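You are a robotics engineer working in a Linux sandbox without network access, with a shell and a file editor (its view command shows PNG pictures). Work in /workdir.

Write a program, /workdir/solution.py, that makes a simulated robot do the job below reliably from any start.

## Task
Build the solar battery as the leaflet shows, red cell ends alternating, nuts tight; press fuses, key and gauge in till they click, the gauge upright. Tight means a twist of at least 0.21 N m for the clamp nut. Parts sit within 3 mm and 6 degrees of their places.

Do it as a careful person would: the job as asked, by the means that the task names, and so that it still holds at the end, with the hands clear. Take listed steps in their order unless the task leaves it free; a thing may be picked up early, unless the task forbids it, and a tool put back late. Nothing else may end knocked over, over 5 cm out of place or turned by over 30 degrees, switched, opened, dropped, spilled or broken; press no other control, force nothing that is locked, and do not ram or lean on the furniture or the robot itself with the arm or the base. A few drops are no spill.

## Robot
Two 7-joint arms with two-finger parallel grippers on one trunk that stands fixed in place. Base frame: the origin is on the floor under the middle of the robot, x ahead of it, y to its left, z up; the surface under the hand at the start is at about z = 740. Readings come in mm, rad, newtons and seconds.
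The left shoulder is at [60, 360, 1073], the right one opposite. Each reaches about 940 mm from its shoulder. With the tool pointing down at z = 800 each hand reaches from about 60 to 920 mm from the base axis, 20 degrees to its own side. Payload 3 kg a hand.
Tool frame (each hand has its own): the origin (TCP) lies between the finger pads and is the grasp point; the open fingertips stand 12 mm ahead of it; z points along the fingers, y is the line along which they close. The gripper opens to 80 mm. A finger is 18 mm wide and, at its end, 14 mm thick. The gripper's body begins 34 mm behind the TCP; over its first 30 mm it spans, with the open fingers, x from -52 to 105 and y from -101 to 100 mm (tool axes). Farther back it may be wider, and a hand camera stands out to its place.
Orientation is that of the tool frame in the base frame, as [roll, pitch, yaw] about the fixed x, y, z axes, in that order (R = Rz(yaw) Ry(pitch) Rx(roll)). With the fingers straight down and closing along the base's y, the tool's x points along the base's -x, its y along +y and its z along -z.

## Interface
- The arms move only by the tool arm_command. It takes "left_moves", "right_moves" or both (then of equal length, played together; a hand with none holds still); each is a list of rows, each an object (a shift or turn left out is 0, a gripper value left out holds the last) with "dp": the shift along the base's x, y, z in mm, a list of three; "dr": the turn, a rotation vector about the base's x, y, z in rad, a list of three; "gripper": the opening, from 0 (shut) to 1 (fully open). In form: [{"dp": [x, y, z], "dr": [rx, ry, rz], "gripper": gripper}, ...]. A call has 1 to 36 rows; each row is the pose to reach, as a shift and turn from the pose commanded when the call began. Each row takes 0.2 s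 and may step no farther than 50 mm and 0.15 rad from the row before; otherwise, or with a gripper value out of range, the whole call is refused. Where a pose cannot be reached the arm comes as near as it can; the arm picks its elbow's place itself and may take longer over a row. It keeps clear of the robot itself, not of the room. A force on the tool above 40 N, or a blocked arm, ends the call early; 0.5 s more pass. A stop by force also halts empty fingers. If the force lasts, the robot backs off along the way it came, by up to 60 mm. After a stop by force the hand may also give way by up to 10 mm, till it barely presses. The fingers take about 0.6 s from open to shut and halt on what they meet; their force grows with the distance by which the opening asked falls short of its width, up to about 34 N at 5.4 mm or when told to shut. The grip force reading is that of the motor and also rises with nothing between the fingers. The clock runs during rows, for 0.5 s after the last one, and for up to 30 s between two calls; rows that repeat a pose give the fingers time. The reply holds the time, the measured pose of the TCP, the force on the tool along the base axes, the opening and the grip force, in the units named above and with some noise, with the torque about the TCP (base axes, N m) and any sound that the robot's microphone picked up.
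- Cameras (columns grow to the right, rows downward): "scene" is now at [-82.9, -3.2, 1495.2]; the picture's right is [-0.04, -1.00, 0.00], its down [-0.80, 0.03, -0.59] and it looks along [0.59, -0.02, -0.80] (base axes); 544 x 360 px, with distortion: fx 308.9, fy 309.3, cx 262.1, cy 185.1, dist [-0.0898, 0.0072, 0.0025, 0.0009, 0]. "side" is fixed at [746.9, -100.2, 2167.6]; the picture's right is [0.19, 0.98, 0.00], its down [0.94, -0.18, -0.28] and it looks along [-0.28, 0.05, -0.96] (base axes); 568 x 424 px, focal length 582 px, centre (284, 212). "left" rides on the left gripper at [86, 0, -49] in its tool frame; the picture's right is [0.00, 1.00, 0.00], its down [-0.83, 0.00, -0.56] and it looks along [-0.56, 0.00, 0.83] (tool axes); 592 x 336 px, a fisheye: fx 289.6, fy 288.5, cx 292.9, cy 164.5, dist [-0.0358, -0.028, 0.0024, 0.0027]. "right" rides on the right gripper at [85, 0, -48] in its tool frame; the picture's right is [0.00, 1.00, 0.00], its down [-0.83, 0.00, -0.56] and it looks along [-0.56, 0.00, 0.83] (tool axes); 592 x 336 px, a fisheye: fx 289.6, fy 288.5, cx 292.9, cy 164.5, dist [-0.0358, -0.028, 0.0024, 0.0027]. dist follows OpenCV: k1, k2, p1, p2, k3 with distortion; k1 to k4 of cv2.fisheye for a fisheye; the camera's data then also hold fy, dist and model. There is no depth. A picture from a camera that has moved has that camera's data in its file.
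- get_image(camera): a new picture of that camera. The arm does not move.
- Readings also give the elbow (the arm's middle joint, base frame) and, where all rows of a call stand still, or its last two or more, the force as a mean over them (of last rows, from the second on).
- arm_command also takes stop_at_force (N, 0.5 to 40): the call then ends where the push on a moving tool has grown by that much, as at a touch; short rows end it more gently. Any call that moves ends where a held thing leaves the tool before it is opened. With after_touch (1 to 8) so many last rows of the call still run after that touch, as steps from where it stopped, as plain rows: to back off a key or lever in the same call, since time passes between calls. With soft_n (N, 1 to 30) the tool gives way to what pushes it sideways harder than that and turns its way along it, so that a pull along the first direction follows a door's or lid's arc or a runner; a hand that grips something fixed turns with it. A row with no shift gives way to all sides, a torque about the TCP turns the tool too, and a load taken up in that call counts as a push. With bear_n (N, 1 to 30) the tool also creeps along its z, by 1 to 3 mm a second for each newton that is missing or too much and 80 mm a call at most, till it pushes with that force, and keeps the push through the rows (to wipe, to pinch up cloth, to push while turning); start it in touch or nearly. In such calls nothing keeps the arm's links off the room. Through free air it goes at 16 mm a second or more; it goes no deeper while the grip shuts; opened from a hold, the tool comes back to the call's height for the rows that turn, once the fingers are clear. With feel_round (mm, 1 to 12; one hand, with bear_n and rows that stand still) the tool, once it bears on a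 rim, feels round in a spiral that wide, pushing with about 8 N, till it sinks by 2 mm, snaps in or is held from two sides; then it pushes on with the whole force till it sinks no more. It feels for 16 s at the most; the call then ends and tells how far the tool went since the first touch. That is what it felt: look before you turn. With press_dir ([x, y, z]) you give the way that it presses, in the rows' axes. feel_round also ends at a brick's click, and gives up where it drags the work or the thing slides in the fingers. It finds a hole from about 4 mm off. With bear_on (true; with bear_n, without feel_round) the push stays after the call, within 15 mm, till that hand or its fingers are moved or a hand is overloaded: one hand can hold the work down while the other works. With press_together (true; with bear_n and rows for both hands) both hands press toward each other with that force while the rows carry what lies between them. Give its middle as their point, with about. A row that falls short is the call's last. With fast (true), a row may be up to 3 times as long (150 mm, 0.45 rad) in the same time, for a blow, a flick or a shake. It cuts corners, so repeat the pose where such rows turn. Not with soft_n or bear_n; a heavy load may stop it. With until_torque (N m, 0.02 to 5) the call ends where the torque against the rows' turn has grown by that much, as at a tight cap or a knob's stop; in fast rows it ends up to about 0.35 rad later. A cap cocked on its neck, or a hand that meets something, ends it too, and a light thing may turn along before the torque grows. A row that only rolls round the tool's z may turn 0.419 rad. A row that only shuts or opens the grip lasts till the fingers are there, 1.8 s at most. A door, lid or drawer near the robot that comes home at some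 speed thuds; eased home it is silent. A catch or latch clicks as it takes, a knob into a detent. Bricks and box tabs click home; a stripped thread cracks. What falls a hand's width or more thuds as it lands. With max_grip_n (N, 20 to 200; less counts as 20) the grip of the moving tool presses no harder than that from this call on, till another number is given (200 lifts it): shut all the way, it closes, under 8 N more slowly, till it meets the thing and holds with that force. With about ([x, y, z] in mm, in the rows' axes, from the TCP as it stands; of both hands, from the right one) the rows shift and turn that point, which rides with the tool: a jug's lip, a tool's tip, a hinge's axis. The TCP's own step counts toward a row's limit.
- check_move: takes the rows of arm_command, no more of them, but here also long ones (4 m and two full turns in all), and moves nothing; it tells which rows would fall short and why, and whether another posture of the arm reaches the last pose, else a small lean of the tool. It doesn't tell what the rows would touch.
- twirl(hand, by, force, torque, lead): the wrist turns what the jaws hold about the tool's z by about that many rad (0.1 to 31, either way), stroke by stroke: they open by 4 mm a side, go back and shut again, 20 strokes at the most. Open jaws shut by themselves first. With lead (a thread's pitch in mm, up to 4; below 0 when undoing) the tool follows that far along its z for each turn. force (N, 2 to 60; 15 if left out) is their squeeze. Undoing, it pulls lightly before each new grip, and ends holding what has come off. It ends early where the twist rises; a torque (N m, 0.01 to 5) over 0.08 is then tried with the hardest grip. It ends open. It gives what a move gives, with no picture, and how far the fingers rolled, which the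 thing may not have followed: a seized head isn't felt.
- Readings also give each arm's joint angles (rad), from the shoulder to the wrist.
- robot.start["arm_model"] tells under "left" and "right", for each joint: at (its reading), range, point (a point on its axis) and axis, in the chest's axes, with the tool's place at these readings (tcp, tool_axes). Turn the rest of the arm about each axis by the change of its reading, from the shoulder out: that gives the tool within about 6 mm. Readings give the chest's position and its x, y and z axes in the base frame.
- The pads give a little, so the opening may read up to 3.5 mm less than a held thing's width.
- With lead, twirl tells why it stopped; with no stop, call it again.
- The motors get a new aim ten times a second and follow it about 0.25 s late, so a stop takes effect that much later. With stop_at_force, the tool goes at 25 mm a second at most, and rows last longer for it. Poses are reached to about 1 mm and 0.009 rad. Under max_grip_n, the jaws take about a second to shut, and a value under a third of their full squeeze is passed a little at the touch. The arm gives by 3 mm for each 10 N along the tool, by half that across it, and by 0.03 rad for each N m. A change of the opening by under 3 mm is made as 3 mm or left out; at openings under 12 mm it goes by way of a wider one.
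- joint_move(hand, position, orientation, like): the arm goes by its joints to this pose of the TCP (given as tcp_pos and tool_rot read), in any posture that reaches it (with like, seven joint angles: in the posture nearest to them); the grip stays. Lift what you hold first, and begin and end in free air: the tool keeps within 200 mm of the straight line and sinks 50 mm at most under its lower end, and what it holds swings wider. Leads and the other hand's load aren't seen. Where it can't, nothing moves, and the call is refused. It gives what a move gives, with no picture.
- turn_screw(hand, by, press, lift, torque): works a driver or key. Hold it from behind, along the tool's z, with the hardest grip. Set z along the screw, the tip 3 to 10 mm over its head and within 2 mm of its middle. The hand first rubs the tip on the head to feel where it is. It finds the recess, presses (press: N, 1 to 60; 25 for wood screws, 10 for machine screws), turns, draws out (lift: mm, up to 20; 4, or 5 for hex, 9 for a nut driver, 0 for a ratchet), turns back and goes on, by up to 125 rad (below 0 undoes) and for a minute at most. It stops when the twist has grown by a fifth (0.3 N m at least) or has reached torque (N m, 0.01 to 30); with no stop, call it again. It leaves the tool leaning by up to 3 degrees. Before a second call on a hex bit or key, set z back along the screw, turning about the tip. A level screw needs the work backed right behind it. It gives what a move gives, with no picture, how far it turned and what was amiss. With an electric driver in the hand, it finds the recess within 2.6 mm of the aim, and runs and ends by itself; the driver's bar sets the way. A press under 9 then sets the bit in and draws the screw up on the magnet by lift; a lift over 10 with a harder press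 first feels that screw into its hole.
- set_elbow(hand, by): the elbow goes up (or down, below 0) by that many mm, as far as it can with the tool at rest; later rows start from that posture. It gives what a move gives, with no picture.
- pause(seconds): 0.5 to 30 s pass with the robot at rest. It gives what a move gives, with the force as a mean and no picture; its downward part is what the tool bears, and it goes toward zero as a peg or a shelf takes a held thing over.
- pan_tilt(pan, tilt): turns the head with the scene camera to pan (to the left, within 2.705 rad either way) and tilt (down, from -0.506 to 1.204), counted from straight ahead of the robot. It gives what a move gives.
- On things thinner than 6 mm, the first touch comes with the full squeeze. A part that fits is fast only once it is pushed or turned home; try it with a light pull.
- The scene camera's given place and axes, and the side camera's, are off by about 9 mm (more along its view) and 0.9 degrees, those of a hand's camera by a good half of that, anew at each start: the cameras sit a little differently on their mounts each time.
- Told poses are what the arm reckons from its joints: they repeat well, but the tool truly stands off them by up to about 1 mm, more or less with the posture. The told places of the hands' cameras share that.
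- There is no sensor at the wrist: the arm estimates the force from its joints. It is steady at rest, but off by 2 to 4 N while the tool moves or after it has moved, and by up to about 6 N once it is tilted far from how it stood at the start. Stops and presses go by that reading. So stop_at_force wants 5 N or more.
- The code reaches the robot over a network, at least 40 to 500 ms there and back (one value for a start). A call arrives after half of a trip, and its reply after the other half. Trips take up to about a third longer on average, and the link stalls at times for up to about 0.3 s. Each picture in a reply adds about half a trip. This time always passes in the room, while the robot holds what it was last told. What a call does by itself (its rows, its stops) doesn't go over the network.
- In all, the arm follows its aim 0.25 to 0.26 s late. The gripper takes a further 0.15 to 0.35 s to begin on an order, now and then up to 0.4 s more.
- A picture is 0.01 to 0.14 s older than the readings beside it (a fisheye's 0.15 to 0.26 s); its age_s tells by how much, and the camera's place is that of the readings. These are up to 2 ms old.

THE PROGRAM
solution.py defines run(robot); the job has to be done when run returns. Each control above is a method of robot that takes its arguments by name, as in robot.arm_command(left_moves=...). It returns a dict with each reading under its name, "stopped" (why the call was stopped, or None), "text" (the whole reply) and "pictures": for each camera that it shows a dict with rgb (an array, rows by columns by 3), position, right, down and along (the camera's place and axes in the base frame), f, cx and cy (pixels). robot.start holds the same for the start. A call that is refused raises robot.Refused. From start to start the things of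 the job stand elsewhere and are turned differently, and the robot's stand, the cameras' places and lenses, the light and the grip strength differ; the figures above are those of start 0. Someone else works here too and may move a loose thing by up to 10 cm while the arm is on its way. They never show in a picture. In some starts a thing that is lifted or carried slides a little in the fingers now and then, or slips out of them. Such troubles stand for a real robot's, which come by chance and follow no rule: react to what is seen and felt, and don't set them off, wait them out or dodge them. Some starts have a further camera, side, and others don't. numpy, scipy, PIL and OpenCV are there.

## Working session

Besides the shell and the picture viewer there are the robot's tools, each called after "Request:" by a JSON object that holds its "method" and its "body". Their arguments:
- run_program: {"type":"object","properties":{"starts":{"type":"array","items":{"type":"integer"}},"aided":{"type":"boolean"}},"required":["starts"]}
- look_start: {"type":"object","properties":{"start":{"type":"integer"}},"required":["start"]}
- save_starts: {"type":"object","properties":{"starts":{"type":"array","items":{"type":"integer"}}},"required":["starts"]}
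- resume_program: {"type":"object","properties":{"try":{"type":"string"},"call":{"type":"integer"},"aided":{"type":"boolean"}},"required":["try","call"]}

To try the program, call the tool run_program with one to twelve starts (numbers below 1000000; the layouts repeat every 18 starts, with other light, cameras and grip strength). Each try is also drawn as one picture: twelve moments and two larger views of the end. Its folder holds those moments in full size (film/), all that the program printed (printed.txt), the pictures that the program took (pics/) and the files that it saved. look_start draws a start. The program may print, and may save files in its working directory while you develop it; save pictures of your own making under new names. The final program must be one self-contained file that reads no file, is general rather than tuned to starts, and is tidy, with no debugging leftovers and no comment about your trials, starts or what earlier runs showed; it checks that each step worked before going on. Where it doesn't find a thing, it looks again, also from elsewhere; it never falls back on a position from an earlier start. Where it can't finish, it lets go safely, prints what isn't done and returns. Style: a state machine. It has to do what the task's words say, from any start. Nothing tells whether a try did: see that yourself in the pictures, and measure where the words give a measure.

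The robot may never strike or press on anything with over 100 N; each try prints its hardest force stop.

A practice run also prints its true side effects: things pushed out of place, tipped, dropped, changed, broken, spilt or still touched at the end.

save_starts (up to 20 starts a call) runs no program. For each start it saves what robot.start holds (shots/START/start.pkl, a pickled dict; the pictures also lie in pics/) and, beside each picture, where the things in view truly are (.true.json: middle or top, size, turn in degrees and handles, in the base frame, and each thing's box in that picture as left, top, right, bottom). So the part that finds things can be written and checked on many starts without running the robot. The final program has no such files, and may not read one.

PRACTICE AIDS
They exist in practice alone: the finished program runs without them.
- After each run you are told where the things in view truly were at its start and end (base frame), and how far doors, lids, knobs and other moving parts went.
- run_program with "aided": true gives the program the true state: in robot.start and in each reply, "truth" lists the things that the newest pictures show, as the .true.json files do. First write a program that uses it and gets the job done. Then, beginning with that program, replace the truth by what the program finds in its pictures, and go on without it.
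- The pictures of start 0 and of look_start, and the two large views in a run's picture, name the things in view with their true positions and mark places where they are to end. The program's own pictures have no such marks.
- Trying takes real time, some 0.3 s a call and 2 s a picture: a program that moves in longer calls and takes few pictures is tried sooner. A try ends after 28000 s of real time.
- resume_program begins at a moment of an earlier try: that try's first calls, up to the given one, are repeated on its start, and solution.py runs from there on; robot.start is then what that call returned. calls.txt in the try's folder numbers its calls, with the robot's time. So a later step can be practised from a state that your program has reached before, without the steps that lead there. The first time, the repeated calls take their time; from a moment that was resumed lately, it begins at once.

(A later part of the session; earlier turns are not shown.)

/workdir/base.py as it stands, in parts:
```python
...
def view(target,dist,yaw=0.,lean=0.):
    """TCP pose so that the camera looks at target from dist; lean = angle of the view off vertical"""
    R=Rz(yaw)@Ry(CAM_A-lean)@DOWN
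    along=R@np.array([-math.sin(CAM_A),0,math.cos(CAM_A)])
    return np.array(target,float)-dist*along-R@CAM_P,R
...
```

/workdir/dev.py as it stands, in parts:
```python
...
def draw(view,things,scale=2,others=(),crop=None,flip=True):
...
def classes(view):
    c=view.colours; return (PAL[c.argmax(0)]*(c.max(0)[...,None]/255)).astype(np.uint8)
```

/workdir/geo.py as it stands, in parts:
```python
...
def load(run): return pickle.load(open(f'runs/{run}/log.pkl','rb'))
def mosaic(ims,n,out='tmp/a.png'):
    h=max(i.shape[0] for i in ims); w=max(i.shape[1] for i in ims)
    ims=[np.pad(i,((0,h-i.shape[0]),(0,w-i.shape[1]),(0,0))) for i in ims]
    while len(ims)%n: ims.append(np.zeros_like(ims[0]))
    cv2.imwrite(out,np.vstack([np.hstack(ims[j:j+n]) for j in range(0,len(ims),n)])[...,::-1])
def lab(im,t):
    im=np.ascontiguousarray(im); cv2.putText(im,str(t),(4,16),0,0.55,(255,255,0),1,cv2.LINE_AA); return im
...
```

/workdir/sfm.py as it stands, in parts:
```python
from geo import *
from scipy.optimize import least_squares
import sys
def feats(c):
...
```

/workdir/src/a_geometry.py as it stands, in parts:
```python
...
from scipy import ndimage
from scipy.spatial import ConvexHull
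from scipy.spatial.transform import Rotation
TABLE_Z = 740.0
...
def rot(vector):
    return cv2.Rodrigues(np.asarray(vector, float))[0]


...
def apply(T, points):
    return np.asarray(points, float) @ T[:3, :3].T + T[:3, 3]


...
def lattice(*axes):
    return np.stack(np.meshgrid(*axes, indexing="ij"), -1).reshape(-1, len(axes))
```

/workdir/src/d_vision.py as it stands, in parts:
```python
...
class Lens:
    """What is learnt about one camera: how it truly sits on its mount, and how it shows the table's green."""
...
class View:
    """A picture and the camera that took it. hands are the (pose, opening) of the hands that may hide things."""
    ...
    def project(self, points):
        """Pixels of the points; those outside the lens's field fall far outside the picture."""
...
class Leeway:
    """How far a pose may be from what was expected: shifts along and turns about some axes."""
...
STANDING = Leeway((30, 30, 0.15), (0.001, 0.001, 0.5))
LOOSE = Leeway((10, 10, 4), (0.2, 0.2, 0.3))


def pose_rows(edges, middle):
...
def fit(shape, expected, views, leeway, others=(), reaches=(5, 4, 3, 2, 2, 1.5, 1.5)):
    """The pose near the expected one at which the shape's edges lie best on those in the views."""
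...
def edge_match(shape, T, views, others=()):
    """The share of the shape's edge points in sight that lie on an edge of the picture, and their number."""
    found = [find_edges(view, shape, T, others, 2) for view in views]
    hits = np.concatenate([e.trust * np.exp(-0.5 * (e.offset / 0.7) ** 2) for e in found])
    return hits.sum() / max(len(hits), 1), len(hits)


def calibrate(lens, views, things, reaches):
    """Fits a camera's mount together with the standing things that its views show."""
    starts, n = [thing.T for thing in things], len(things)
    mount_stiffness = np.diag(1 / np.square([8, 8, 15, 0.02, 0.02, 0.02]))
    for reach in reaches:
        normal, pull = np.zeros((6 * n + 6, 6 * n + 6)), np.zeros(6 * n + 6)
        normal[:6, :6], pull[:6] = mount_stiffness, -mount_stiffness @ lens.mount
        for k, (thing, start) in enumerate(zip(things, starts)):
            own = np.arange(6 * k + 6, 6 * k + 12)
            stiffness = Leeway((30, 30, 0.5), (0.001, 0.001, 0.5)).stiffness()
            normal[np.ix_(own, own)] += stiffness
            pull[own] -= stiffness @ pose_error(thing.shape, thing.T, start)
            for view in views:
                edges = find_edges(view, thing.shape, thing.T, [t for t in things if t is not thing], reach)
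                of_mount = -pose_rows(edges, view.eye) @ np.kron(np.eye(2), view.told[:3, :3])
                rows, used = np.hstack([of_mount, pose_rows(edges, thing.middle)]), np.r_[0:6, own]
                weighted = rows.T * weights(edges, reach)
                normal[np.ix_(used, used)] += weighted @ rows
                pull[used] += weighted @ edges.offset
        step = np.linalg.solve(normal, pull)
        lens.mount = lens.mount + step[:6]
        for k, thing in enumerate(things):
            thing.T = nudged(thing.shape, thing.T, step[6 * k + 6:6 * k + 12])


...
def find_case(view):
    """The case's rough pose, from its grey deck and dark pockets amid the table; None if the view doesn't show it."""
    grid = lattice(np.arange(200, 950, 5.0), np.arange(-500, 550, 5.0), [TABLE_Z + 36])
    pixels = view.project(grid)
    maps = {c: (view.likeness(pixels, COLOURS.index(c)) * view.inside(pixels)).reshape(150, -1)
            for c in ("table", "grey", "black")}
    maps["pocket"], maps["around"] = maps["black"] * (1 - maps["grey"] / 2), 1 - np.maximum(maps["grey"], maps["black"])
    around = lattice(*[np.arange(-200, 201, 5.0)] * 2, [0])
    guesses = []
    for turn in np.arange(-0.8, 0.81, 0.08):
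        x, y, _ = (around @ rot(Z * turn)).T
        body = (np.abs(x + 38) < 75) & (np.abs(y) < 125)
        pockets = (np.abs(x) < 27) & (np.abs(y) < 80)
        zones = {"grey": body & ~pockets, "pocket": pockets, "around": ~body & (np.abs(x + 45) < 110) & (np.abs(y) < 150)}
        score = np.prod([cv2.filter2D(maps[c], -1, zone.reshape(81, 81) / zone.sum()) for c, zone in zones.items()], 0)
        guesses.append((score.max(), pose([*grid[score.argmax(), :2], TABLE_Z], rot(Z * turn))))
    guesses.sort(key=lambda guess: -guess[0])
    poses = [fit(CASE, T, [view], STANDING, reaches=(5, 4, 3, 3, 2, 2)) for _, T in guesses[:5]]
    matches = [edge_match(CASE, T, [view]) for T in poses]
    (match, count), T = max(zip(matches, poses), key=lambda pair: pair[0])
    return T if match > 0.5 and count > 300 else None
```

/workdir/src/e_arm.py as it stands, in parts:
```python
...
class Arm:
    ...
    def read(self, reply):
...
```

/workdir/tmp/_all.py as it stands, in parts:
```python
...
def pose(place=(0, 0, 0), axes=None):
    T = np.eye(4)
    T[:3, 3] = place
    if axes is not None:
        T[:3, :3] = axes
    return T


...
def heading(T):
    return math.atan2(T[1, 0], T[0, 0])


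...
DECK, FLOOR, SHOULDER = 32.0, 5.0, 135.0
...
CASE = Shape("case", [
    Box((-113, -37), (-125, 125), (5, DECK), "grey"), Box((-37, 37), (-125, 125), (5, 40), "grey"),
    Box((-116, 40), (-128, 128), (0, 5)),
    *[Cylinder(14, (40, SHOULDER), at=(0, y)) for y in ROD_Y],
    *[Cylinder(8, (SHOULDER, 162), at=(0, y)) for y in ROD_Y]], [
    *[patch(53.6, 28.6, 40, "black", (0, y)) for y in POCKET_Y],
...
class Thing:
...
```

```bash
cd /workdir && cat src/e_arm.py devrun.py ex2.py dev.py build.py t1.py
```

```text
# ---------------------------------------------------------------- an arm

ROW_SHIFT, ROW_TURN, MOST_ROWS = 45.0, 0.135, 36


class Trouble(Exception):
    """A step did not go as planned; the state machine looks again and tries anew."""


def yaw_and_tilt(T):
    """A tool's orientation as a turn about the vertical from DOWN, followed by a tilt."""
    tilt = swing(-Z, T[:3, 2])
    return heading(rot(-tilt) @ T[:3, :3] @ DOWN), tilt


def between(A, B, winding=0, shift=ROW_SHIFT, turn=ROW_TURN):
    """Evenly spaced tool poses after A up to B; winding adds full turns about the vertical."""
    (yaw_a, tilt_a), (yaw_b, tilt_b) = yaw_and_tilt(A), yaw_and_tilt(B)
    yaw, way = wrap(yaw_b - yaw_a) + 2 * PI * winding, B[:3, 3] - A[:3, 3]
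    lean = max(length(tilt_a), length(tilt_b))
    swept = math.hypot(yaw, length(tilt_b - tilt_a)) * (1 + 0.25 * lean)
    n = max(1, math.ceil(length(way) / shift), math.ceil(swept / turn))
    return [pose(A[:3, 3] + way * t, rot(tilt_a + (tilt_b - tilt_a) * t) @ rot(Z * (yaw_a + yaw * t)) @ DOWN)
            for t in np.arange(1, n + 1) / n]


class Arm:
    def __init__(self, robot, name):
        self.robot, self.name, self.side = robot, name, 1 if name == "left" else -1
        model = robot.start["arm_model"][name]
        chest = pose(robot.start["chest position"], np.array(robot.start["chest axes"]).T)
        self.zero, self.limits = np.array(model["at"]), np.array(model["range"])
        self.pivots, self.axes = apply(chest, model["point"]), unit(model["axis"]) @ chest[:3, :3].T
        self.home = chest @ pose(model["tcp"], np.array(model["tool_axes"]).T)
        self.lens = Lens()
        self.held, self.in_hand = None, None
        self.read(robot.start)
        self.aim = self.T

    def read(self, reply):
        own = {key[len(self.name) + 1:]: value for key, value in reply.items() if key.startswith(self.name + "_")}
        self.T = pose(own["tcp_pos"], Rotation.from_euler("xyz", own["tool_rot"]).as_matrix())
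        self.joints, self.opening = np.array(own["joint angles"]), own["grip_width"]
        self.force, self.torque = np.array(own["contact_force"]), np.array(own["torque"])
        self.text = reply["text"]
        if self.held:
            self.held.T = self.T @ self.in_hand

    def forward(self, joints):
        """The tool's pose at these joint angles, and how it moves (shifts in units of 300 mm) with each joint."""
        R, at, pivots, axes = np.eye(3), np.zeros(3), [], []
        for pivot, axis, turn in zip(self.pivots, self.axes, joints - self.zero):
            pivots.append(R @ pivot + at)
            axes.append(R @ axis)
            R = R @ rot(axis * turn)
            at = pivots[-1] - R @ pivot
        T = pose(at, R) @ self.home
        return T, np.hstack([np.cross(axes, T[:3, 3] - pivots) / 300, axes]).T

    def follow(self, joints, poses):
        """The joint angles after moving through the poses, or None if one is out of comfortable reach."""
        spare = np.array([0.15, 0.15, 0.15, 0.08, 0.15, 0.1, 0.25])
        low, high = np.minimum(self.limits[:, 0] + spare, joints), np.maximum(self.limits[:, 1] - spare, joints)
        low[3] = min(0.6, joints[3])
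        for goal in poses:
            for _ in range(8):
                T, jacobian = self.forward(joints)
                error = np.r_[(goal[:3, 3] - T[:3, 3]) / 300, cv2.Rodrigues(goal[:3, :3] @ T[:3, :3].T)[0][:, 0]]
                if length(error) < 0.01:
                    break
                step = jacobian.T @ np.linalg.solve(jacobian @ jacobian.T + 0.002 * np.eye(6), error)
                joints = np.clip(joints + step, low, high)
            else:
                return None
        return joints

    def course(self, joints, A, B):
        """The winding by which the tool gets from A to B, and the joint angles there; None if there is no way."""
        turn = wrap(yaw_and_tilt(B)[0] - yaw_and_tilt(A)[0])
        for winding in (0, -int(np.sign(turn))):
            wrist = joints[6] + self.side * (turn + 2 * PI * winding)
            if self.limits[6, 0] - 1.5 < wrist < self.limits[6, 1] + 1.5:
                there = self.follow(joints, between(A, B, winding, 150, 0.5))
                if there is not None:
                    return winding, there
        return None

    def play(self, poses, opening=None, **options):
        """Moves through the poses. Returns why the robot stopped early, or None."""
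        while poses:
            turns = np.cumsum([length(rotvec(b @ inv(a))) for a, b in zip([self.aim] + poses, poses)])
            n = min(MOST_ROWS, int(np.searchsorted(turns, 3.0)))
            rows = [{"dp": (T[:3, 3] - self.aim[:3, 3]).tolist(), "dr": rotvec(T @ inv(self.aim)).tolist()}
                    for T in poses[:n]]
            if opening is not None:
                rows[0]["gripper"] = float(np.clip(opening / FULL_OPENING, 0, 1))
            reply = self.robot.arm_command(**{self.name + "_moves": rows}, **options)
            self.read(reply)
            self.aim, poses = poses[n - 1], poses[n:]
            stopped = reply["stopped"] or ("out of reach" if "out of reach" in self.text else None)
            if stopped or "bear_n" in options or "soft_n" in options:
                self.aim = self.T
            if stopped:
                return stopped
        return None

    def travel(self, poses, opening=None):
        """Moves through free air and comes to rest."""
        stopped = self.play(poses + poses[-1:], opening)
        if length(self.T[:3, 3] - self.aim[:3, 3]) > 3:
            self.aim, stopped = self.T, stopped or "fell short"
        if stopped:
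            raise Trouble(f"the {self.name} arm was stopped: {stopped}")

    def line(self, goal, opening=None, shift=ROW_SHIFT):
        self.travel(between(self.aim, goal, shift=shift), opening)


# ================= development only =================
import pickle as _pk, time as _tm, traceback as _tb
class Recorder:
    def __init__(s,robot):
        s._r=robot; s.start=robot.start; s.Refused=robot.Refused; s.log=[('start',{},robot.start)]; s.n=0
    def __getattr__(s,name):
        if name.startswith('_'): raise AttributeError(name)
        f=getattr(s._r,name)
        def call(**kw):
            s.n+=1
            r=f(**kw); s.log.append((name,kw,r))
            t=' | '.join(l for l in r.get('text','').split('\n') if l and not l.startswith(('time_s','left_','right_','chest','head pan','left joints','right joints','taken')))
            if t and VERBOSE: print(f'   [{s.n}] {name}:',t[:420])
            return r
        return call
    def dump(s): _pk.dump(s.log,open('rec.pkl','wb'))
VERBOSE=True
def camera_pose(target, distance, yaw, lean):
    axes = rot(Z * yaw) @ rot(Y * (CAMERA_PITCH - lean)) @ DOWN
    return pose(target - axes @ (distance * CAMERA_AXIS + CAMERA_PLACE), axes)
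def run(robot):
    robot=Recorder(robot)
    try:
        arms=[Arm(robot,'right'),Arm(robot,'left')]
        T=find_case(View(robot.start['pictures']['scene'],Lens()))
        def go(a,G):
            c=a.course(a.joints,a.aim,G)
            if c is None: print('no way',a.name,G[:3,3]); return False
            try: a.travel(between(a.aim,G,c[0]))
            except Trouble as e: print(e); return False
            if np.abs(a.joints-c[1]).max()>0.25: print('q',np.round(a.joints,2),np.round(c[1],2))
            return True
        def park(a): return pose([420,a.side*max(330,a.side*T[1,3]+480),1080],DOWN)
        go(arms[1],park(arms[1]))
        for a in arms:
            s=a.side
            for x,y in [(-190,400),(-60,400),(70,400),(180,400),(180,150),(70,150),(-60,150),(-190,150)]:
                if go(a,camera_pose(apply(T,[x,s*y,0]),300,0,0.15)): robot.get_image(camera=a.name)
            for d,yaw,lean in [(290,0.9,0.55),(290,0,0.7),(270,-1.2,0.35),(250,-2.5,0.2)]:
                if go(a,camera_pose(apply(T,[-40,0,35]),d,s*yaw,lean)): robot.get_image(camera=a.name)
            go(a,park(a))
        robot.get_image(camera='scene')
    finally:
        robot.dump()
import glob,pickle,sys,time
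_src=''.join(open(f).read() for f in sorted(glob.glob('/workdir/src/*.py')))
open('/workdir/tmp/_all.py','w').write(_src)
exec(compile(_src,'/workdir/tmp/_all.py','exec'))
from geo import mosaic,lab,grid
np.set_printoptions(precision=2,suppress=True,linewidth=170)
def draw(view,things,scale=2,others=(),crop=None,flip=True):
    im=cv2.resize(np.clip(view.image,0,255).astype(np.uint8),None,fx=scale,fy=scale,interpolation=cv2.INTER_CUBIC)
    allp=[]
    for t in things:
        P=apply(t.T,t.shape.contours(apply(inv(t.T),view.eye))[0])
        P=P[view.sees(P+0.5*unit(view.eye-P),[o for o in list(things)+list(others) if o is not t])]
        uv=(view.project(P)+0.5)*scale-0.5; allp.append(uv)
        for u,v in uv: cv2.circle(im,(int(round(u*4)),int(round(v*4))),3,(255,0,255),-1,cv2.LINE_AA,2)
    if crop is not None:
        c=((view.project(np.array(crop[0],float))+0.5)*scale).astype(int); r=crop[1]
        im=cv2.getRectSubPix(im,(2*r,2*r),(float(c[0]),float(c[1])))
    return np.ascontiguousarray(im[::-1,::-1]) if flip and view.fisheye else im
PAL=np.array([(0,90,0),(255,0,0),(255,130,0),(255,255,0),(160,255,60),(0,80,255),(190,140,100),(90,0,110),(128,128,128),(255,255,255)])
def classes(view):
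    c=view.colours; return (PAL[c.argmax(0)]*(c.max(0)[...,None]/255)).astype(np.uint8)
import glob,sys
src=''.join(open(f).read() for f in sorted(glob.glob('/workdir/src/*.py')))
for f in sys.argv[1:]: src+=open(f).read()
open('/workdir/solution.py','w').write(src)
compile(src,'solution.py','exec')
from dev import *
ims=[]
for i in range(18):
    s=pickle.load(open(f'shots/{i}/start.pkl','rb'))
    v=View(s['pictures']['scene'],Lens()); t=time.time()
    T=find_case(v)
    if T is None: print(i,None); continue
    T2=fit(CASE,T,[v],STANDING,reaches=(3,2,2,1.5))
    print(i,T[:3,3],round(heading(T),2),T2[:3,3],round(heading(T2),3),edge_match(CASE,T2,[v]),round(time.time()-t,2))
    if i in (0,8,14): ims+= [draw(v,[Thing(CASE,T2)],1.5)[100:420,100:700],cv2.resize(classes(v),None,fx=1.5,fy=1.5)[100:420,100:700]]
mosaic(ims,2)
```

```bash
cd /workdir && cat geo.py && ls runs/* | head -60 && python3 -c "
import json
d=json.load(open('shots/0/pics/000_scene.true.json')) if __import__('os').path.exists('shots/0/pics/000_scene.true.json') else None
print(json.dumps(d)[:3000])
"; ls shots/0 shots/0/*
```

```text
import numpy as np, cv2, pickle
from scipy.spatial.transform import Rotation as Rot
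class Cam:
    def __init__(s,pic,corr=None):
        s.pic=pic; s.rgb=pic['rgb']
        s.R0=np.array([pic['right'],pic['down'],pic['along']],float).T
        u,_,vt=np.linalg.svd(s.R0); s.R0=u@vt
        s.p0=np.array(pic['position'],float)
        s.f=np.array([pic['f'],pic.get('fy',pic['f'])]); s.c=np.array([pic['cx'],pic['cy']])
        s.k=np.array(pic.get('dist',[0,0,0,0,0]),float); s.fish=pic.get('model')=='fisheye'
        s.set(np.zeros(6) if corr is None else corr)
    def set(s,c):
        s.R=s.R0@Rot.from_rotvec(c[3:6]).as_matrix(); s.p=s.p0+s.R0@c[:3]; return s
    def proj(s,X):
        Y=(np.asarray(X,float)-s.p)@s.R
        if s.fish:
            r=np.hypot(Y[...,0],Y[...,1]); t=np.arctan2(r,Y[...,2]); t2=t*t; k=s.k
            d=t*(1+t2*(k[0]+t2*(k[1]+t2*(k[2]+t2*k[3]))))
            return Y[...,:2]*(d/np.maximum(r,1e-9))[...,None]*s.f+s.c
        x=Y[...,0]/Y[...,2]; y=Y[...,1]/Y[...,2]; r2=x*x+y*y; k=s.k
        g=1+r2*(k[0]+r2*(k[1]+r2*k[4]))
        return np.stack([x*g+2*k[2]*x*y+k[3]*(r2+2*x*x),y*g+k[2]*(r2+2*y*y)+2*k[3]*x*y],-1)*s.f+s.c
    def ray(s,uv):
        m=(np.asarray(uv,float)-s.c)/s.f
        if s.fish:
            d=np.hypot(m[...,0],m[...,1]); t=d.copy(); k=s.k
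            for _ in range(12):
                t2=t*t; t=d/(1+t2*(k[0]+t2*(k[1]+t2*(k[2]+t2*k[3]))))
            Y=np.concatenate([m*(np.sin(t)/np.maximum(d,1e-9))[...,None],np.cos(t)[...,None]],-1)
        else:
            x,y=m[...,0].copy(),m[...,1].copy(); k=s.k
            for _ in range(12):
                r2=x*x+y*y; g=1+r2*(k[0]+r2*(k[1]+r2*k[4]))
                x,y=(m[...,0]-2*k[2]*x*y-k[3]*(r2+2*x*x))/g,(m[...,1]-k[2]*(r2+2*y*y)-2*k[3]*x*y)/g
            Y=np.stack([x,y,np.ones_like(x)],-1); Y/=np.linalg.norm(Y,axis=-1,keepdims=True)
        return Y@s.R.T
    def onz(s,uv,z):
        d=s.ray(uv); return s.p+d*((z-s.p[2])/d[...,2])[...,None]
    def warp(s,o,a,b,ra,rb,res):
        """rows along a (from ra[0] to ra[1]), columns along b"""
        A=np.arange(int(abs(ra[1]-ra[0])*res))/res*np.sign(ra[1]-ra[0])+ra[0]; B=np.arange(int(abs(rb[1]-rb[0])*res))/res*np.sign(rb[1]-rb[0])+rb[0]
        X=np.asarray(o,float)+A[:,None,None]*np.asarray(a,float)+B[None,:,None]*np.asarray(b,float)
        uv=s.proj(X).astype(np.float32)
        return cv2.remap(s.rgb,uv[...,0],uv[...,1],cv2.INTER_CUBIC)
def load(run): return pickle.load(open(f'runs/{run}/log.pkl','rb'))
def mosaic(ims,n,out='tmp/a.png'):
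    h=max(i.shape[0] for i in ims); w=max(i.shape[1] for i in ims)
    ims=[np.pad(i,((0,h-i.shape[0]),(0,w-i.shape[1]),(0,0))) for i in ims]
    while len(ims)%n: ims.append(np.zeros_like(ims[0]))
    cv2.imwrite(out,np.vstack([np.hstack(ims[j:j+n]) for j in range(0,len(ims),n)])[...,::-1])
def lab(im,t):
    im=np.ascontiguousarray(im); cv2.putText(im,str(t),(4,16),0,0.55,(255,255,0),1,cv2.LINE_AA); return im
def cams(run):
    L=load(run); co=pickle.load(open(f'runs/{run}/corr.pkl','rb'))
    return [Cam(l['pic'],co.get(l['cam'])) for l in L]
def height(cs,x,y,r,z0,z1,dz=0.25):
    Z=np.arange(z0,z1,dz); S=[]
    for z in Z:
        P=[]
        for c in cs:
            p=c.warp((x,y,z),(1,0,0),(0,1,0),(r,-r),(r,-r),3).astype(float).mean(-1); p-=p.mean(); p/=np.linalg.norm(p)+1e-9; P.append(p)
        S.append((np.mean(P,0)**2).sum())
    i=np.argmax(S); return Z[i],round(S[i],2)
def grid(im,ra,rb,res,st=10):
    im=np.ascontiguousarray(im); o=im.copy()
    for a in range(int(np.ceil(min(ra)/st))*st,int(max(ra))+1,st):
        r=int(round(abs(a-ra[0])*res)); cv2.line(o,(0,r),(im.shape[1],r),(0,255,255),1); cv2.putText(im,str(a),(0,r-1),0,0.35,(255,255,0),1,cv2.LINE_AA)
    for b in range(int(np.ceil(min(rb)/st))*st,int(max(rb))+1,st):
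        r=int(round(abs(b-rb[0])*res)); cv2.line(o,(r,0),(r,im.shape[0]),(0,255,255),1); cv2.putText(im,str(b),(r+1,10),0,0.35,(255,255,0),1,cv2.LINE_AA)
    return cv2.addWeighted(im,0.8,o,0.2,0)
def top(c,x,y,z,yaw,ra,rb,res,st=10,gain=1):
    a=np.array([np.cos(yaw),np.sin(yaw),0]); b=np.array([-a[1],a[0],0])
    return grid(cv2.convertScaleAbs(c.warp((x,y,z),a,b,ra,rb,res),alpha=gain),ra,rb,res,st)
runs/002_start0:
calls.txt
film
film.png
log.pkl
pics
printed.txt
solution.py

runs/003_start0:
calls.txt
corr.pkl
film
film.png
log.pkl
pics
printed.txt
solution.py

runs/004_start0:
calls.txt
corr.pkl
film
film.png
log.pkl
pics
printed.txt
solution.py

runs/005_start0:
calls.txt
corr.pkl
film
film.png
log.pkl
pics
printed.txt
solution.py

runs/006_start0:
calls.txt
film
film.png
pics
printed.txt
rec.pkl
solution.py

runs/006_start1:
calls.txt
film
film.png
pics
printed.txt
rec.pkl
solution.py

runs/006_start2:
calls.txt
film
{"time_s": 0.0, "things": [{"name": "battery cell", "centre": [319.0, 203.0, 798.0], "size": [27.0, 52.0, 117.0], "yaw": -23.0, "tilt": 0, "foot_top_z": [740.0, 857.0], "box": [160, 211, 192, 244]}, {"name": "battery cell", "centre": [402.0, 362.0, 798.0], "size": [27.0, 52.0, 117.0], "yaw": 139.0, "tilt": 0, "foot_top_z": [740.0, 857.0], "box": [107, 187, 139, 223]}, {"name": "battery cell", "centre": [584.0, 258.0, 798.0], "size": [27.0, 52.0, 117.0], "yaw": 74.0, "tilt": 0, "foot_top_z": [740.0, 857.0], "box": [156, 136, 179, 172]}, {"name": "battery cell", "centre": [509.0, 181.0, 798.0], "size": [27.0, 52.0, 117.0], "yaw": -58.0, "tilt": 0, "foot_top_z": [740.0, 857.0], "box": [178, 153, 201, 189]}, {"name": "insulating plate", "centre": [417.0, 275.0, 782.0], "size": [8.0, 58.0, 75.0], "yaw": -92.0, "tilt": 0, "foot_top_z": [745.0, 820.0], "box":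 [149, 185, 162, 215]}, {"name": "copper link", "centre": [606.0, -7.0, 749.0], "size": [62.0, 15.0, 19.0], "yaw": -133.0, "tilt": 0, "foot_top_z": [740.0, 759.0], "box": [244, 149, 261, 158]}, {"name": "insulating plate", "centre": [415.0, 230.0, 782.0], "size": [8.0, 58.0, 75.0], "yaw": -92.0, "tilt": 0, "foot_top_z": [745.0, 820.0], "box": [164, 185, 177, 214]}, {"name": "copper link", "centre": [283.0, 52.0, 749.0], "size": [62.0, 15.0, 19.0], "yaw": 96.0, "tilt": 0, "foot_top_z": [740.0, 759.0], "box": [224, 241, 248, 251]}, {"name": "insulating plate", "centre": [413.0, 185.0, 782.0], "size": [8.0, 58.0, 75.0], "yaw": -92.0, "tilt": 0, "foot_top_z": [745.0, 820.0], "box": [181, 184, 192, 214]}, {"name": "copper link", "centre": [462.0, -184.0, 749.0], "size": [62.0, 15.0, 19.0], "yaw": -8.0, "tilt": 0, "foot_top_z": [740.0, 759.0], "box": [311, 178, 317, 196]}, {"name": "red terminal", "centre": [440.0, -258.0, 761.0], "size": [18.0, 18.0, 43.0], "yaw": -73.0, "tilt": 0, "foot_top_z": [740.0, 783.0], "box": [336, 182, 343, 194]}, {"name": "black terminal", "centre": [418.0, -328.0, 761.0], "size": [18.0, 18.0, 43.0], "yaw": -132.0, "tilt": 0, "foot_top_z": [740.0, 783.0], "box": [360, 187, 368, 199]}, {"name": "pressure plate", "centre": [342.0, 13.0, 746.0], "size": [248.0, 54.0, 12.0], "yaw": -91.0, "tilt": 0, "foot_top_z": [740.0, 752.0], "box": [204, 213, 296, 237]}, {"name": "clamp nut", "centre": [458.0, -466.0, 748.0], "size": [30.0, 30.0, 17.0], "yaw": 126.0, "tilt": 0, "foot_top_z": [740.0, 757.0], "box": [399, 175, 410, 185]}, {"name": "clamp nut", "centre": [684.0, -277.0, 748.0], "size": [30.0, 30.0, 17.0], "yaw": -178.0, "tilt": 0, "foot_top_z": [740.0, 757.0], "box": [325, 128, 334, 137]}, {"name": "red fuse", "centre": [583.0, -472.0, 744.0], "size":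 [29.0, 9.0, 34.0], "yaw": 82.0, "tilt": 90, "foot_top_z": [740.0, 749.0], "box": [388, 147, 398, 156]}]}
shots/0/start.pkl

shots/0:
pics
start.pkl

shots/0/pics:
000_left.json
000_left.png
000_left.true.json
000_right.json
000_right.png
000_right.true.json
000_scene.json
000_scene.png
000_scene.true.json
000_side.json
000_side.png
000_side.true.json
```

View /workdir/start0/pics/000_scene.png

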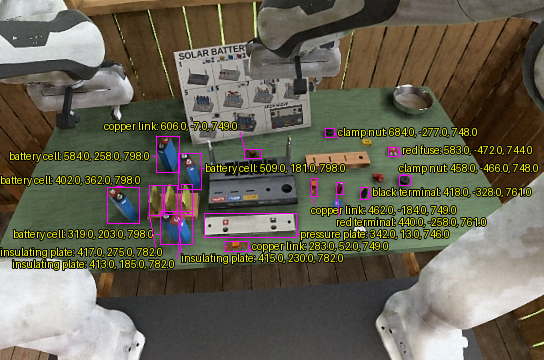

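```bash
cd /workdir && cat >> dev.py <<'EOF'
def tool_of(reply,name):
    return pose(reply[name+'_tcp_pos'],Rotation.from_euler('xyz',reply[name+'_tool_rot']).as_matrix()),reply[name+'_grip_width']
def load_views(run):
    """-> start, lenses, list of (camera, View, call no)"""
    L=pickle.load(open(f'runs/{run}/rec.pkl','rb'))
    lenses={k:Lens() for k in ('left','right','scene','side')}; hands={}; out=[]
    for n,(name,kw,r) in enumerate(L):
        for a in ('left','right'):
            if a+'_tcp_pos' in r: hands[a]=tool_of(r,a)
        for cam,p in (r.get('pictures') or {}).items():
            out.append((cam,View(p,lenses[cam],list(hands.values())),n))
    return L[0][2],lenses,out
def truth(k):
    seen={}
    for f in glob.glob(f'shots/{k}/pics/*.true.json'):
        for t in __import__('json').load(open(f))['things']: seen[(t['name'],tuple(t['centre']))]=t
    return list(seen.values())
EOF
cat > t2.py <<'EOF'
from dev import *
s,lenses,V=load_views('006_start1')
print([(c,n) for c,v,n in V])
mosaic([lab(draw(v,[],0.8),f'{c} {n}') for c,v,n in V if c in('left','right')][:20],4)
EOF
python3 t2.py
```

```text
[('scene', 0), ('right', 0), ('left', 0), ('side', 0), ('right', 3), ('right', 5), ('right', 7), ('right', 9), ('right', 11), ('right', 13), ('right', 15), ('right', 17), ('right', 19), ('right', 21), ('left', 24), ('left', 26), ('left', 28), ('left', 30), ('left', 32), ('left', 34), ('left', 36), ('left', 38), ('left', 40), ('left', 42), ('scene', 44)]
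```

View /workdir/tmp/a.png

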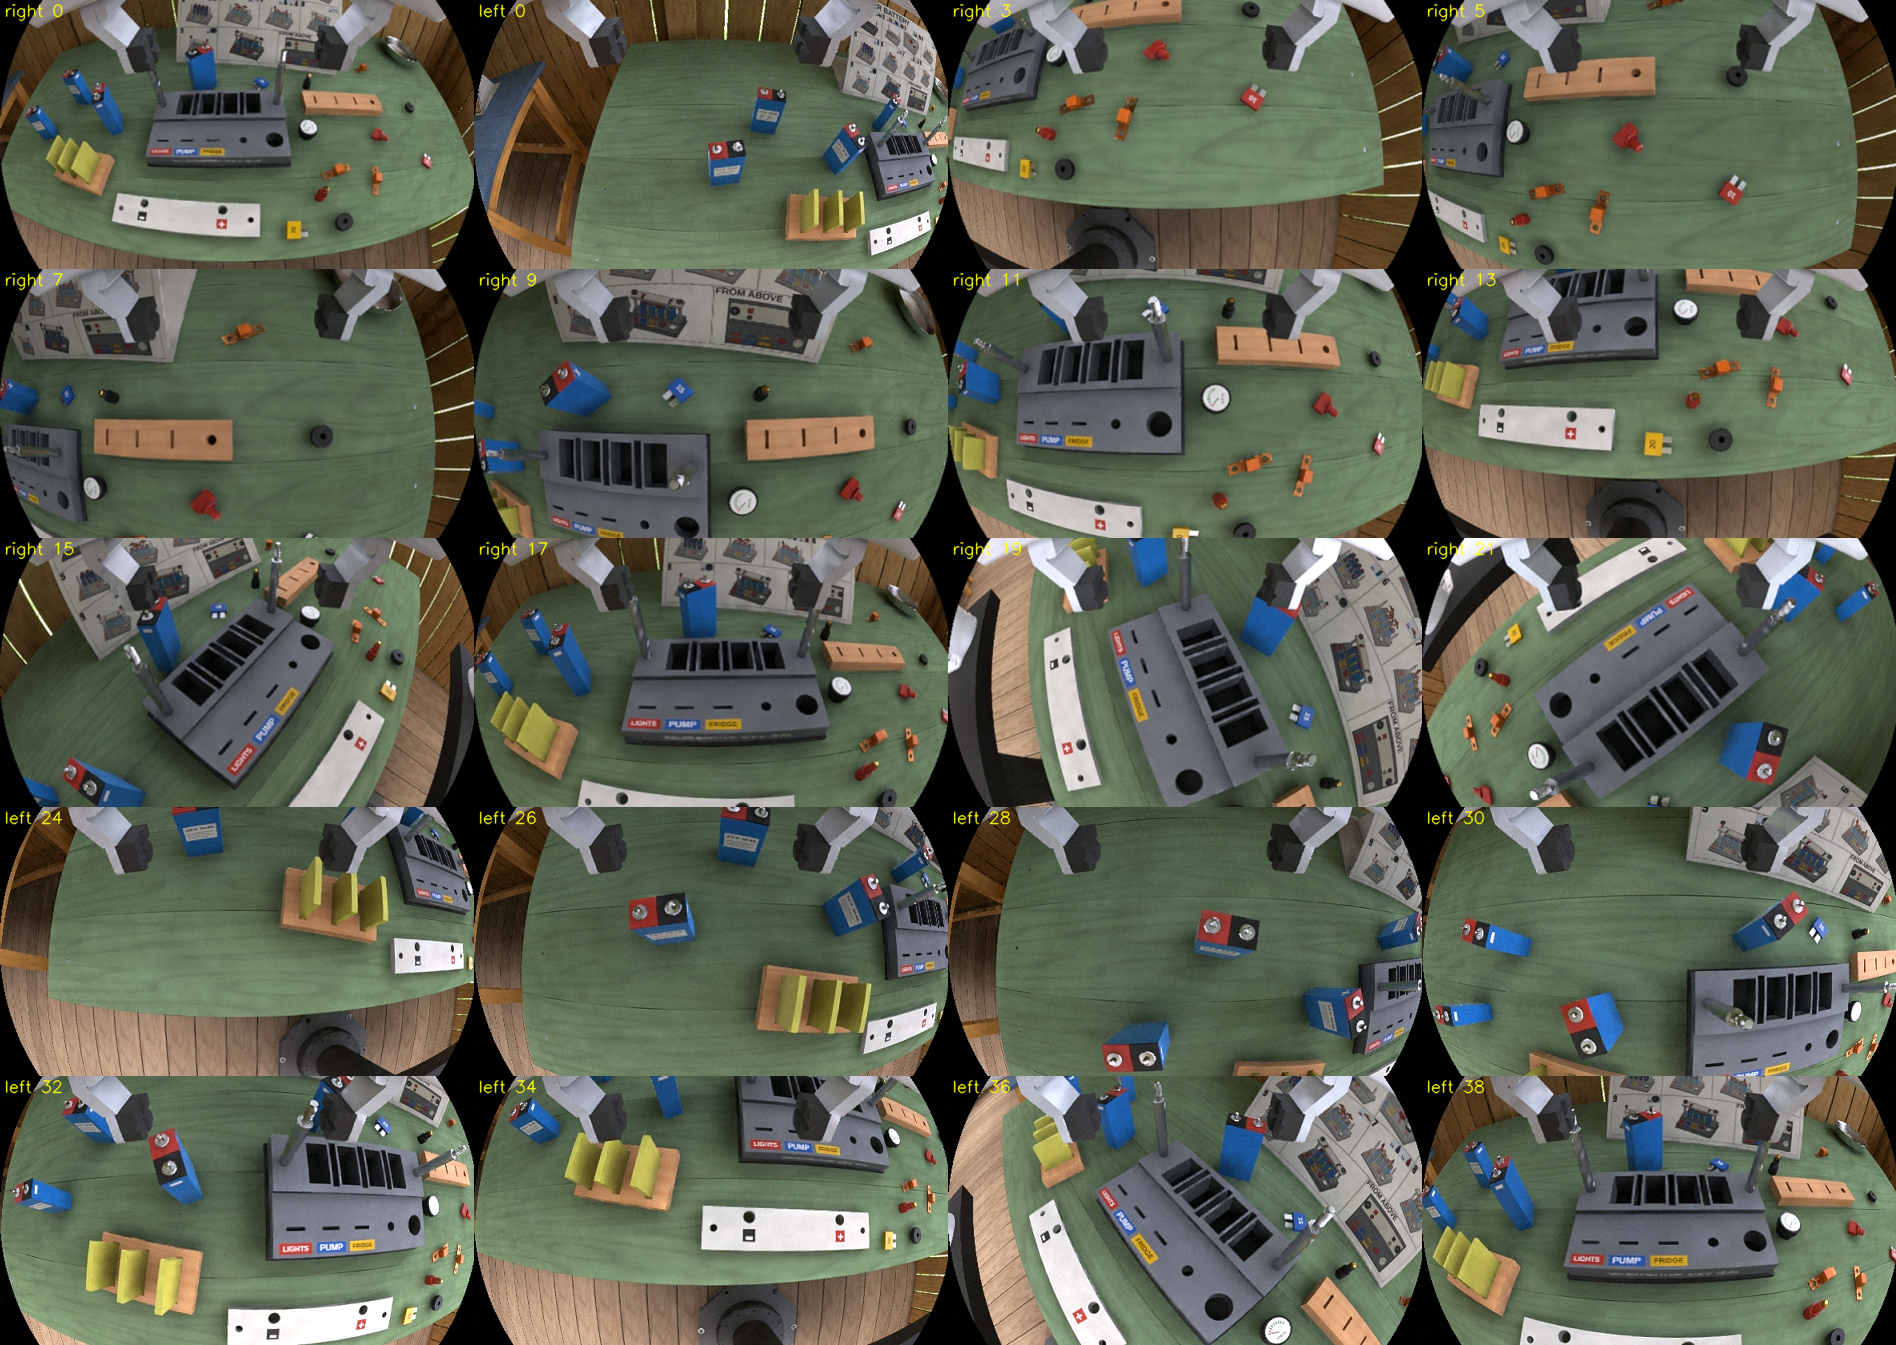

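```bash
cd /workdir && cat > t3.py <<'EOF'
from dev import *
for k in range(3):
    s,lenses,V=load_views(f'006_start{k}')
    T0=find_case(V[0][1]); print('scene',T0[:3,3],heading(T0))
    for cam in ('right','left'):
        vs=[v for c,v,n in V if c==cam and n>0]
        t=time.time()
        for v in vs[-6:]:
            T=find_case(v)
            print('  ',None if T is None else (T[:3,3],round(heading(T),3),edge_match(CASE,T,[v])))
        print(time.time()-t)
        case=Thing(CASE,T0); t=time.time()
        calibrate(lenses[cam],vs[-7:],[case],(14,14,12,10,8,6,5,4,3,2,2,1.5,1.5,1.5))
        print(k,cam,lenses[cam].mount*[1,1,1,1000,1000,1000],case.T[:3,3],round(heading(case.T),4),edge_match(CASE,case.T,vs),time.time()-t)
EOF
python3 t3.py
```

```text
scene [514.07   7.82 739.99] 0.03866937151008676
   None
   None
   None
   None
   None
   None
3.0958218574523926
0 right [ 1.61 -0.27 -2.34  2.46 -6.27  2.45] [514.98   4.4  740.01] 0.0391 (np.float64(0.24808271464411863), 5764) 1.211510181427002
   None
   None
   None
   None
   None
   None
2.995988607406616
0 left [-0.18  2.54 -1.49 14.77  7.75  0.64] [515.9    5.41 739.84] 0.0377 (np.float64(0.2309649690630866), 5849) 1.1025466918945312
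scene [625.23  16.67 740.01] -0.0035482342783306133
   None
   None
   None
   None
   None
   None
2.868467330932617
1 right [  0.85  -2.68  -1.03 -10.93  -2.59  -0.43] [622.88  13.51 740.04] -0.0161 (np.float64(0.19878055235417932), 5479) 1.1206591129302979
   (array([622.68,   4.84, 740.07]), -0.002, (np.float64(0.5928397628189823), 683))
   None
   None
   None
   (array([624.01,  -0.22, 740.37]), 0.005, (np.float64(0.6750158768222481), 652))
   (array([621.25,  -5.08, 740.11]), 0.004, (np.float64(0.516984487927789), 642))
3.0232112407684326
1 left [-0.78 -1.07  2.11  1.96 -6.22  0.95] [620.87  12.26 739.62] 0.0006 (np.float64(0.45772225847128034), 5501) 1.1162059307098389
scene [571.71 -42.63 739.99] 0.035592010100151124
   None
   None
   None
   None
   None
   None
2.8997387886047363
2 right [-6.9   2.24 -0.16 -0.17 28.71 -0.51] [570.91 -43.23 739.32] 0.0067 (np.float64(0.35219488677845256), 5619) 1.110558271408081
   (array([571.4 , -52.31, 739.94]), -0.004, (np.float64(0.7743671781570994), 675))
   None
   None
   (array([573.8 , -53.2 , 740.01]), -0.01, (np.float64(0.5519847313689595), 699))
   (array([568.59, -53.07, 740.11]), -0.001, (np.float64(0.8372730379209901), 639))
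   (array([566.73, -48.74, 739.94]), -0.001, (np.float64(0.7895858470363996), 646))
2.7739832401275635
2 left [ 2.62 -0.34 -0.02  7.8   0.78 -5.42] [570.25 -49.63 738.82] 0.0037 (np.float64(0.7710178229019274), 5569) 1.1518609523773193
```

```bash
cd /workdir && python3 - <<'EOF'
import re
p='src/d_vision.py'; s=open(p).read()
s=s.replace('''LOOSE = Leeway((10, 10, 4), (0.2, 0.2, 0.3))
''','''LOOSE = Leeway((10, 10, 4), (0.2, 0.2, 0.3))
UNCALIBRATED = Leeway((30, 30, 10), (0.01, 0.01, 0.5))
''')
s=s.replace('''    poses = [fit(CASE, T, [view], STANDING, reaches=(5, 4, 3, 3, 2, 2)) for _, T in guesses[:5]]
''','''    reaches = np.array([8, 7, 6, 5, 4, 3, 3, 2, 2] if view.fisheye else [5, 4, 3, 3, 2, 2])
    poses = [fit(CASE, T, [view], UNCALIBRATED if view.fisheye else STANDING, reaches=reaches) for _, T in guesses[:4]]
''')
s+='''

def calibrate_on_case(lens, views):
    """Finds how a hand camera sits on its mount, from views of the case from several sides. Returns the case."""
    lens.mount = np.zeros(6)
    corners = lattice((-113, 37), (-125, 125), (DECK,))
    sightings = [(view, T) for view in views if (T := find_case(view)) is not None]
    if len(sightings) < 3:
        return None
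    pixels = [view.project(apply(T, corners)) for view, T in sightings]

    def standing(p):
        return pose([p[6], p[7], TABLE_Z], rot(Z * p[8]))

    def misfit(p):
        lens.mount = p[:6]
        off = [view.project(apply(standing(p), corners)) - seen for (view, _), seen in zip(sightings, pixels)]
        return np.r_[np.clip(off, -200, 200).ravel(), p[:6] / MOUNT_SPREAD]

    first = sightings[0][1]
    best = least_squares(misfit, np.r_[np.zeros(6), first[:2, 3], heading(first)], loss="soft_l1", x_scale="jac").x
    lens.mount, case = best[:6], Thing(CASE, standing(best))
    calibrate(lens, views, [case], (3, 3, 2, 2, 1.5, 1.5, 1.5))
    return case if edge_match(CASE, case.T, views)[0] > 0.6 else None
'''
s=s.replace("np.square([8, 8, 15, 0.02, 0.02, 0.02]))","MOUNT_SPREAD ** 2)")
s=s.replace('''UNCALIBRATED =''','''MOUNT_SPREAD = np.array([8, 8, 15, 0.02, 0.02, 0.02])
UNCALIBRATED =''')
open(p,'w').write(s)
p='src/a_geometry.py'; s=open(p).read()
s=s.replace("from scipy.spatial import ConvexHull","from scipy.optimize import least_squares\nfrom scipy.spatial import ConvexHull")
open(p,'w').write(s)
EOF
cat > t3.py <<'EOF'
from dev import *
for k in range(3):
    s,lenses,V=load_views(f'006_start{k}')
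    for cam in ('right','left'):
        vs=[v for c,v,n in V if c==cam and n>0]
        t=time.time()
        print([None if (T:=find_case(v)) is None else round(edge_match(CASE,T,[v])[0],2) for v in vs[-7:]])
        case=calibrate_on_case(lenses[cam],vs[-7:])
        if case: print(k,cam,lenses[cam].mount*[1,1,1,1000,1000,1000],case.T[:3,3],round(heading(case.T),4),edge_match(CASE,case.T,vs),time.time()-t)
        if case: print('   ',np.array([fit(CASE,case.T,[v],UNCALIBRATED,reaches=(2,2,1.5,1.5))[:3,3]-case.T[:3,3] for v in vs[-7:]]).T)
EOF
python3 t3.py
```

```text
[np.float64(0.81), np.float64(0.61), None, np.float64(0.74), np.float64(0.74), np.float64(0.62), None]
0 right [  5.5    0.38 -14.17  -2.91  -0.23  -4.98] [520.67  -0.53 739.7 ] 0.0006 (np.float64(0.7210329671953906), 6226) 7.308259725570679
    [[-0.05  0.31 -1.31 -0.11 -0.02  0.17 -0.1 ]
 [ 0.31  0.36 -0.48 -0.23  0.05 -0.14 -0.01]
 [-0.43 -0.22  1.23 -0.46  0.06 -0.01 -0.29]]
[None, None, None, None, None, None, np.float64(0.51)]
[np.float64(0.75), np.float64(0.51), None, np.float64(0.73), np.float64(0.72), np.float64(0.8), np.float64(0.81)]
1 right [ -0.97  -1.51  -7.21 -12.7    4.14  10.49] [620.45  -1.21 739.13] -0.0005 (np.float64(0.7333753921034321), 5739) 7.847252130508423
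    [[-0.07  0.18 -1.34  0.1  -0.23  0.14 -0.04]
 [ 0.02  0.24 -1.14 -0.09  0.06  0.19 -0.  ]
 [-0.18 -0.33  1.78  0.07 -0.42 -0.01  0.27]]
[np.float64(0.88), np.float64(0.83), None, np.float64(0.59), None, np.float64(0.87), np.float64(0.85)]
1 left [-0.32  0.26  2.11  7.61 -8.6   0.54] [620.78   0.09 739.32] 0.0011 (np.float64(0.8076044677003605), 5506) 7.984553575515747
    [[ 0.01  0.2  -0.68 -0.06 -0.33 -0.11  0.02]
 [ 0.23 -0.36  0.91 -0.08 -0.19  0.08  0.17]
 [ 0.02 -0.41  1.14 -0.03  0.09  0.26  0.26]]
[np.float64(0.86), np.float64(0.5), None, np.float64(0.77), np.float64(0.81), np.float64(0.87), np.float64(0.87)]
2 right [  4.07   0.54  -5.83  -6.85   5.28 -11.81] [569.1  -48.84 739.87] 0.0032 (np.float64(0.727520336076102), 5674) 8.184092998504639
    [[-0.05  0.19 -1.84  0.08 -0.05 -0.01 -0.08]
 [ 0.48 -0.02 -1.26 -0.05 -0.38  0.32  0.17]
 [-0.22 -0.3   2.83  0.02 -0.17 -0.88 -0.28]]
[np.float64(0.87), np.float64(0.79), None, np.float64(0.77), np.float64(0.81), np.float64(0.88), np.float64(0.85)]
2 left [ 2.86 -0.51 -0.17  7.2   0.62 -6.75] [570.46 -49.53 738.94] 0.0048 (np.float64(0.7665467643353777), 5569) 8.430175304412842
    [[-0.04 -0.13 -0.91  0.3  -0.63 -0.01 -0.13]
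 [-0.15  0.45  1.38 -0.37 -0.26  0.09  0.02]
 [-0.26 -0.07  2.28  0.17  0.03  0.39  0.28]]
```

```bash
cd /workdir && cat > t2.py <<'EOF'
from dev import *
s,lenses,V=load_views('006_start0')
vs=[v for c,v,n in V if c=='left'][-5:]
ims=[]
for v in vs[1:]: ims+=[draw(v,[],1),classes(v)[::-1,::-1]]
mosaic(ims,2)
EOF
python3 t2.py
```

```text
(no output)
```

View /workdir/tmp/a.png

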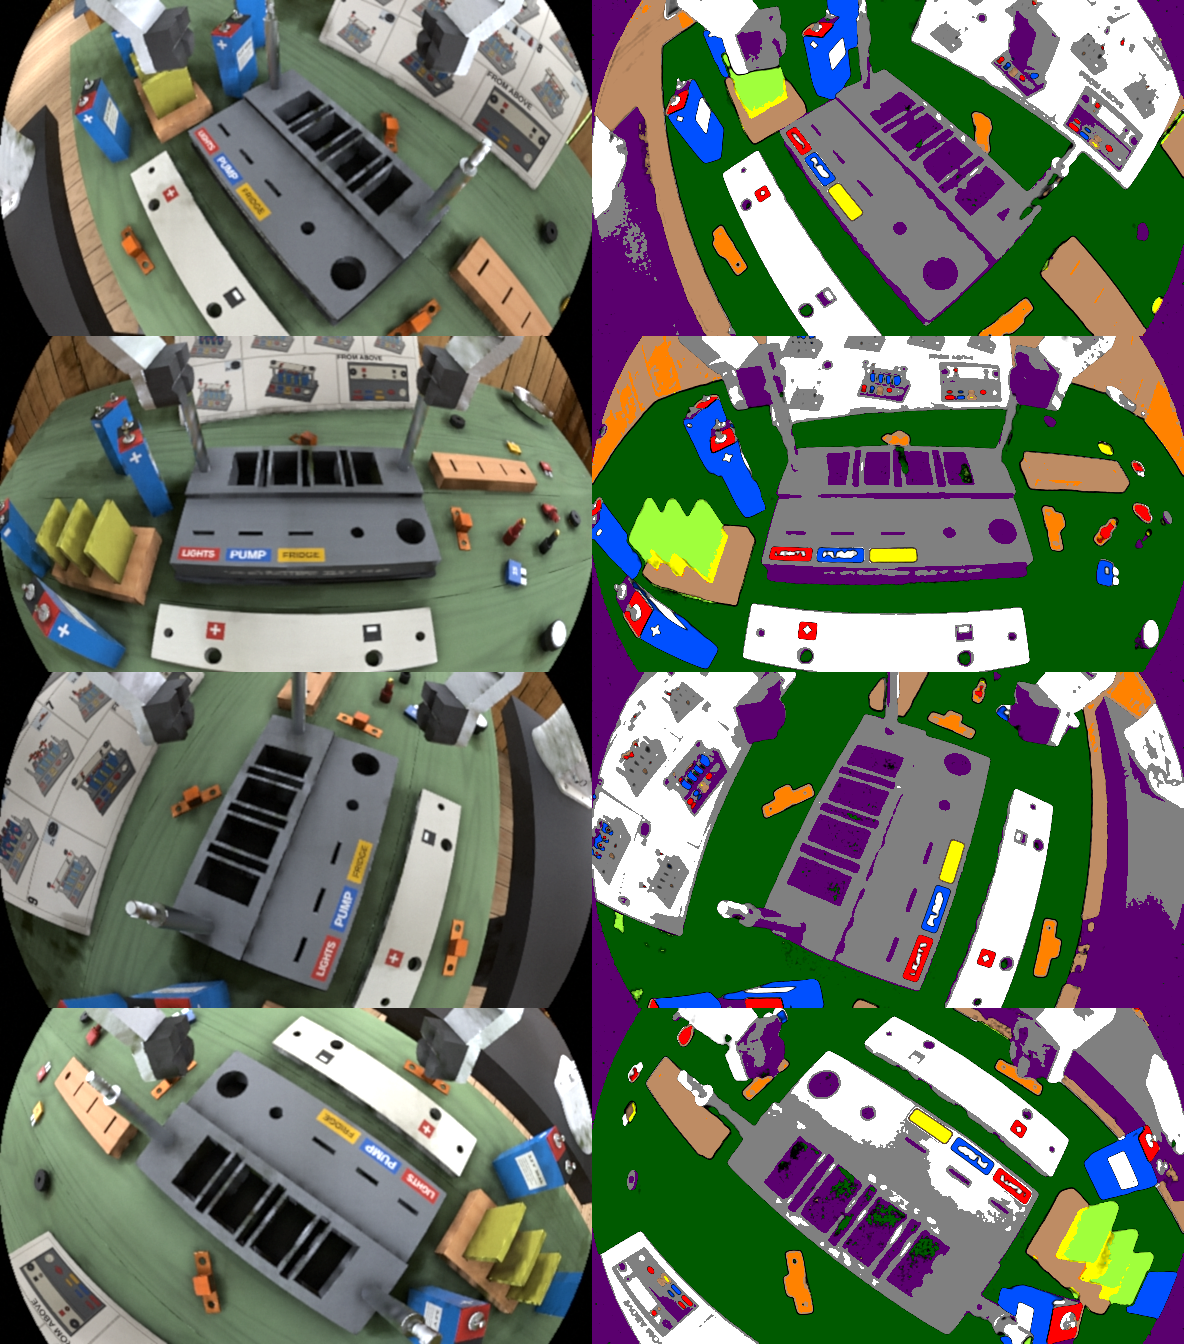

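```bash
cd /workdir && cat > t2.py <<'EOF'
from dev import *
s,lenses,V=load_views('006_start0')
vs=[v for c,v,n in V if c=='left'][-4:]
T0=pose([520.7,-0.5,740])
ims=[]
for v in vs:
    T=fit(CASE,T0,[v],UNCALIBRATED,reaches=[8, 7, 6, 5, 4, 3, 3, 2, 2]); print(T[:3,3],edge_match(CASE,T,[v]))
lenses['left'].mount=np.array([4.1, -0.5, 10.5,0.010, -0.007, 0.005])
for v in vs:
    T=fit(CASE,T0,[v],UNCALIBRATED,reaches=[3, 3, 2, 2]); print(T[:3,3],edge_match(CASE,T,[v]))
    ims.append(draw(v,[Thing(CASE,T)],2.2,crop=([480,0,780],380)))
mosaic(ims,2)
EOF
python3 t2.py
```

```text
[520.43  -2.48 749.91] (np.float64(0.7217554233322808), 726)
[516.15  -1.47 750.4 ] (np.float64(0.7092880836827203), 688)
[518.12  -0.08 750.43] (np.float64(0.7561412772592156), 617)
[518.81  -0.8  745.68] (np.float64(0.4418736890411484), 644)
[520.22   0.12 739.17] (np.float64(0.7211753527184461), 726)
[520.17   0.08 739.68] (np.float64(0.7037628067803965), 704)
[519.93  -0.08 739.58] (np.float64(0.7777062020383649), 618)
[520.17  -0.07 739.85] (np.float64(0.7618795830035221), 645)
```

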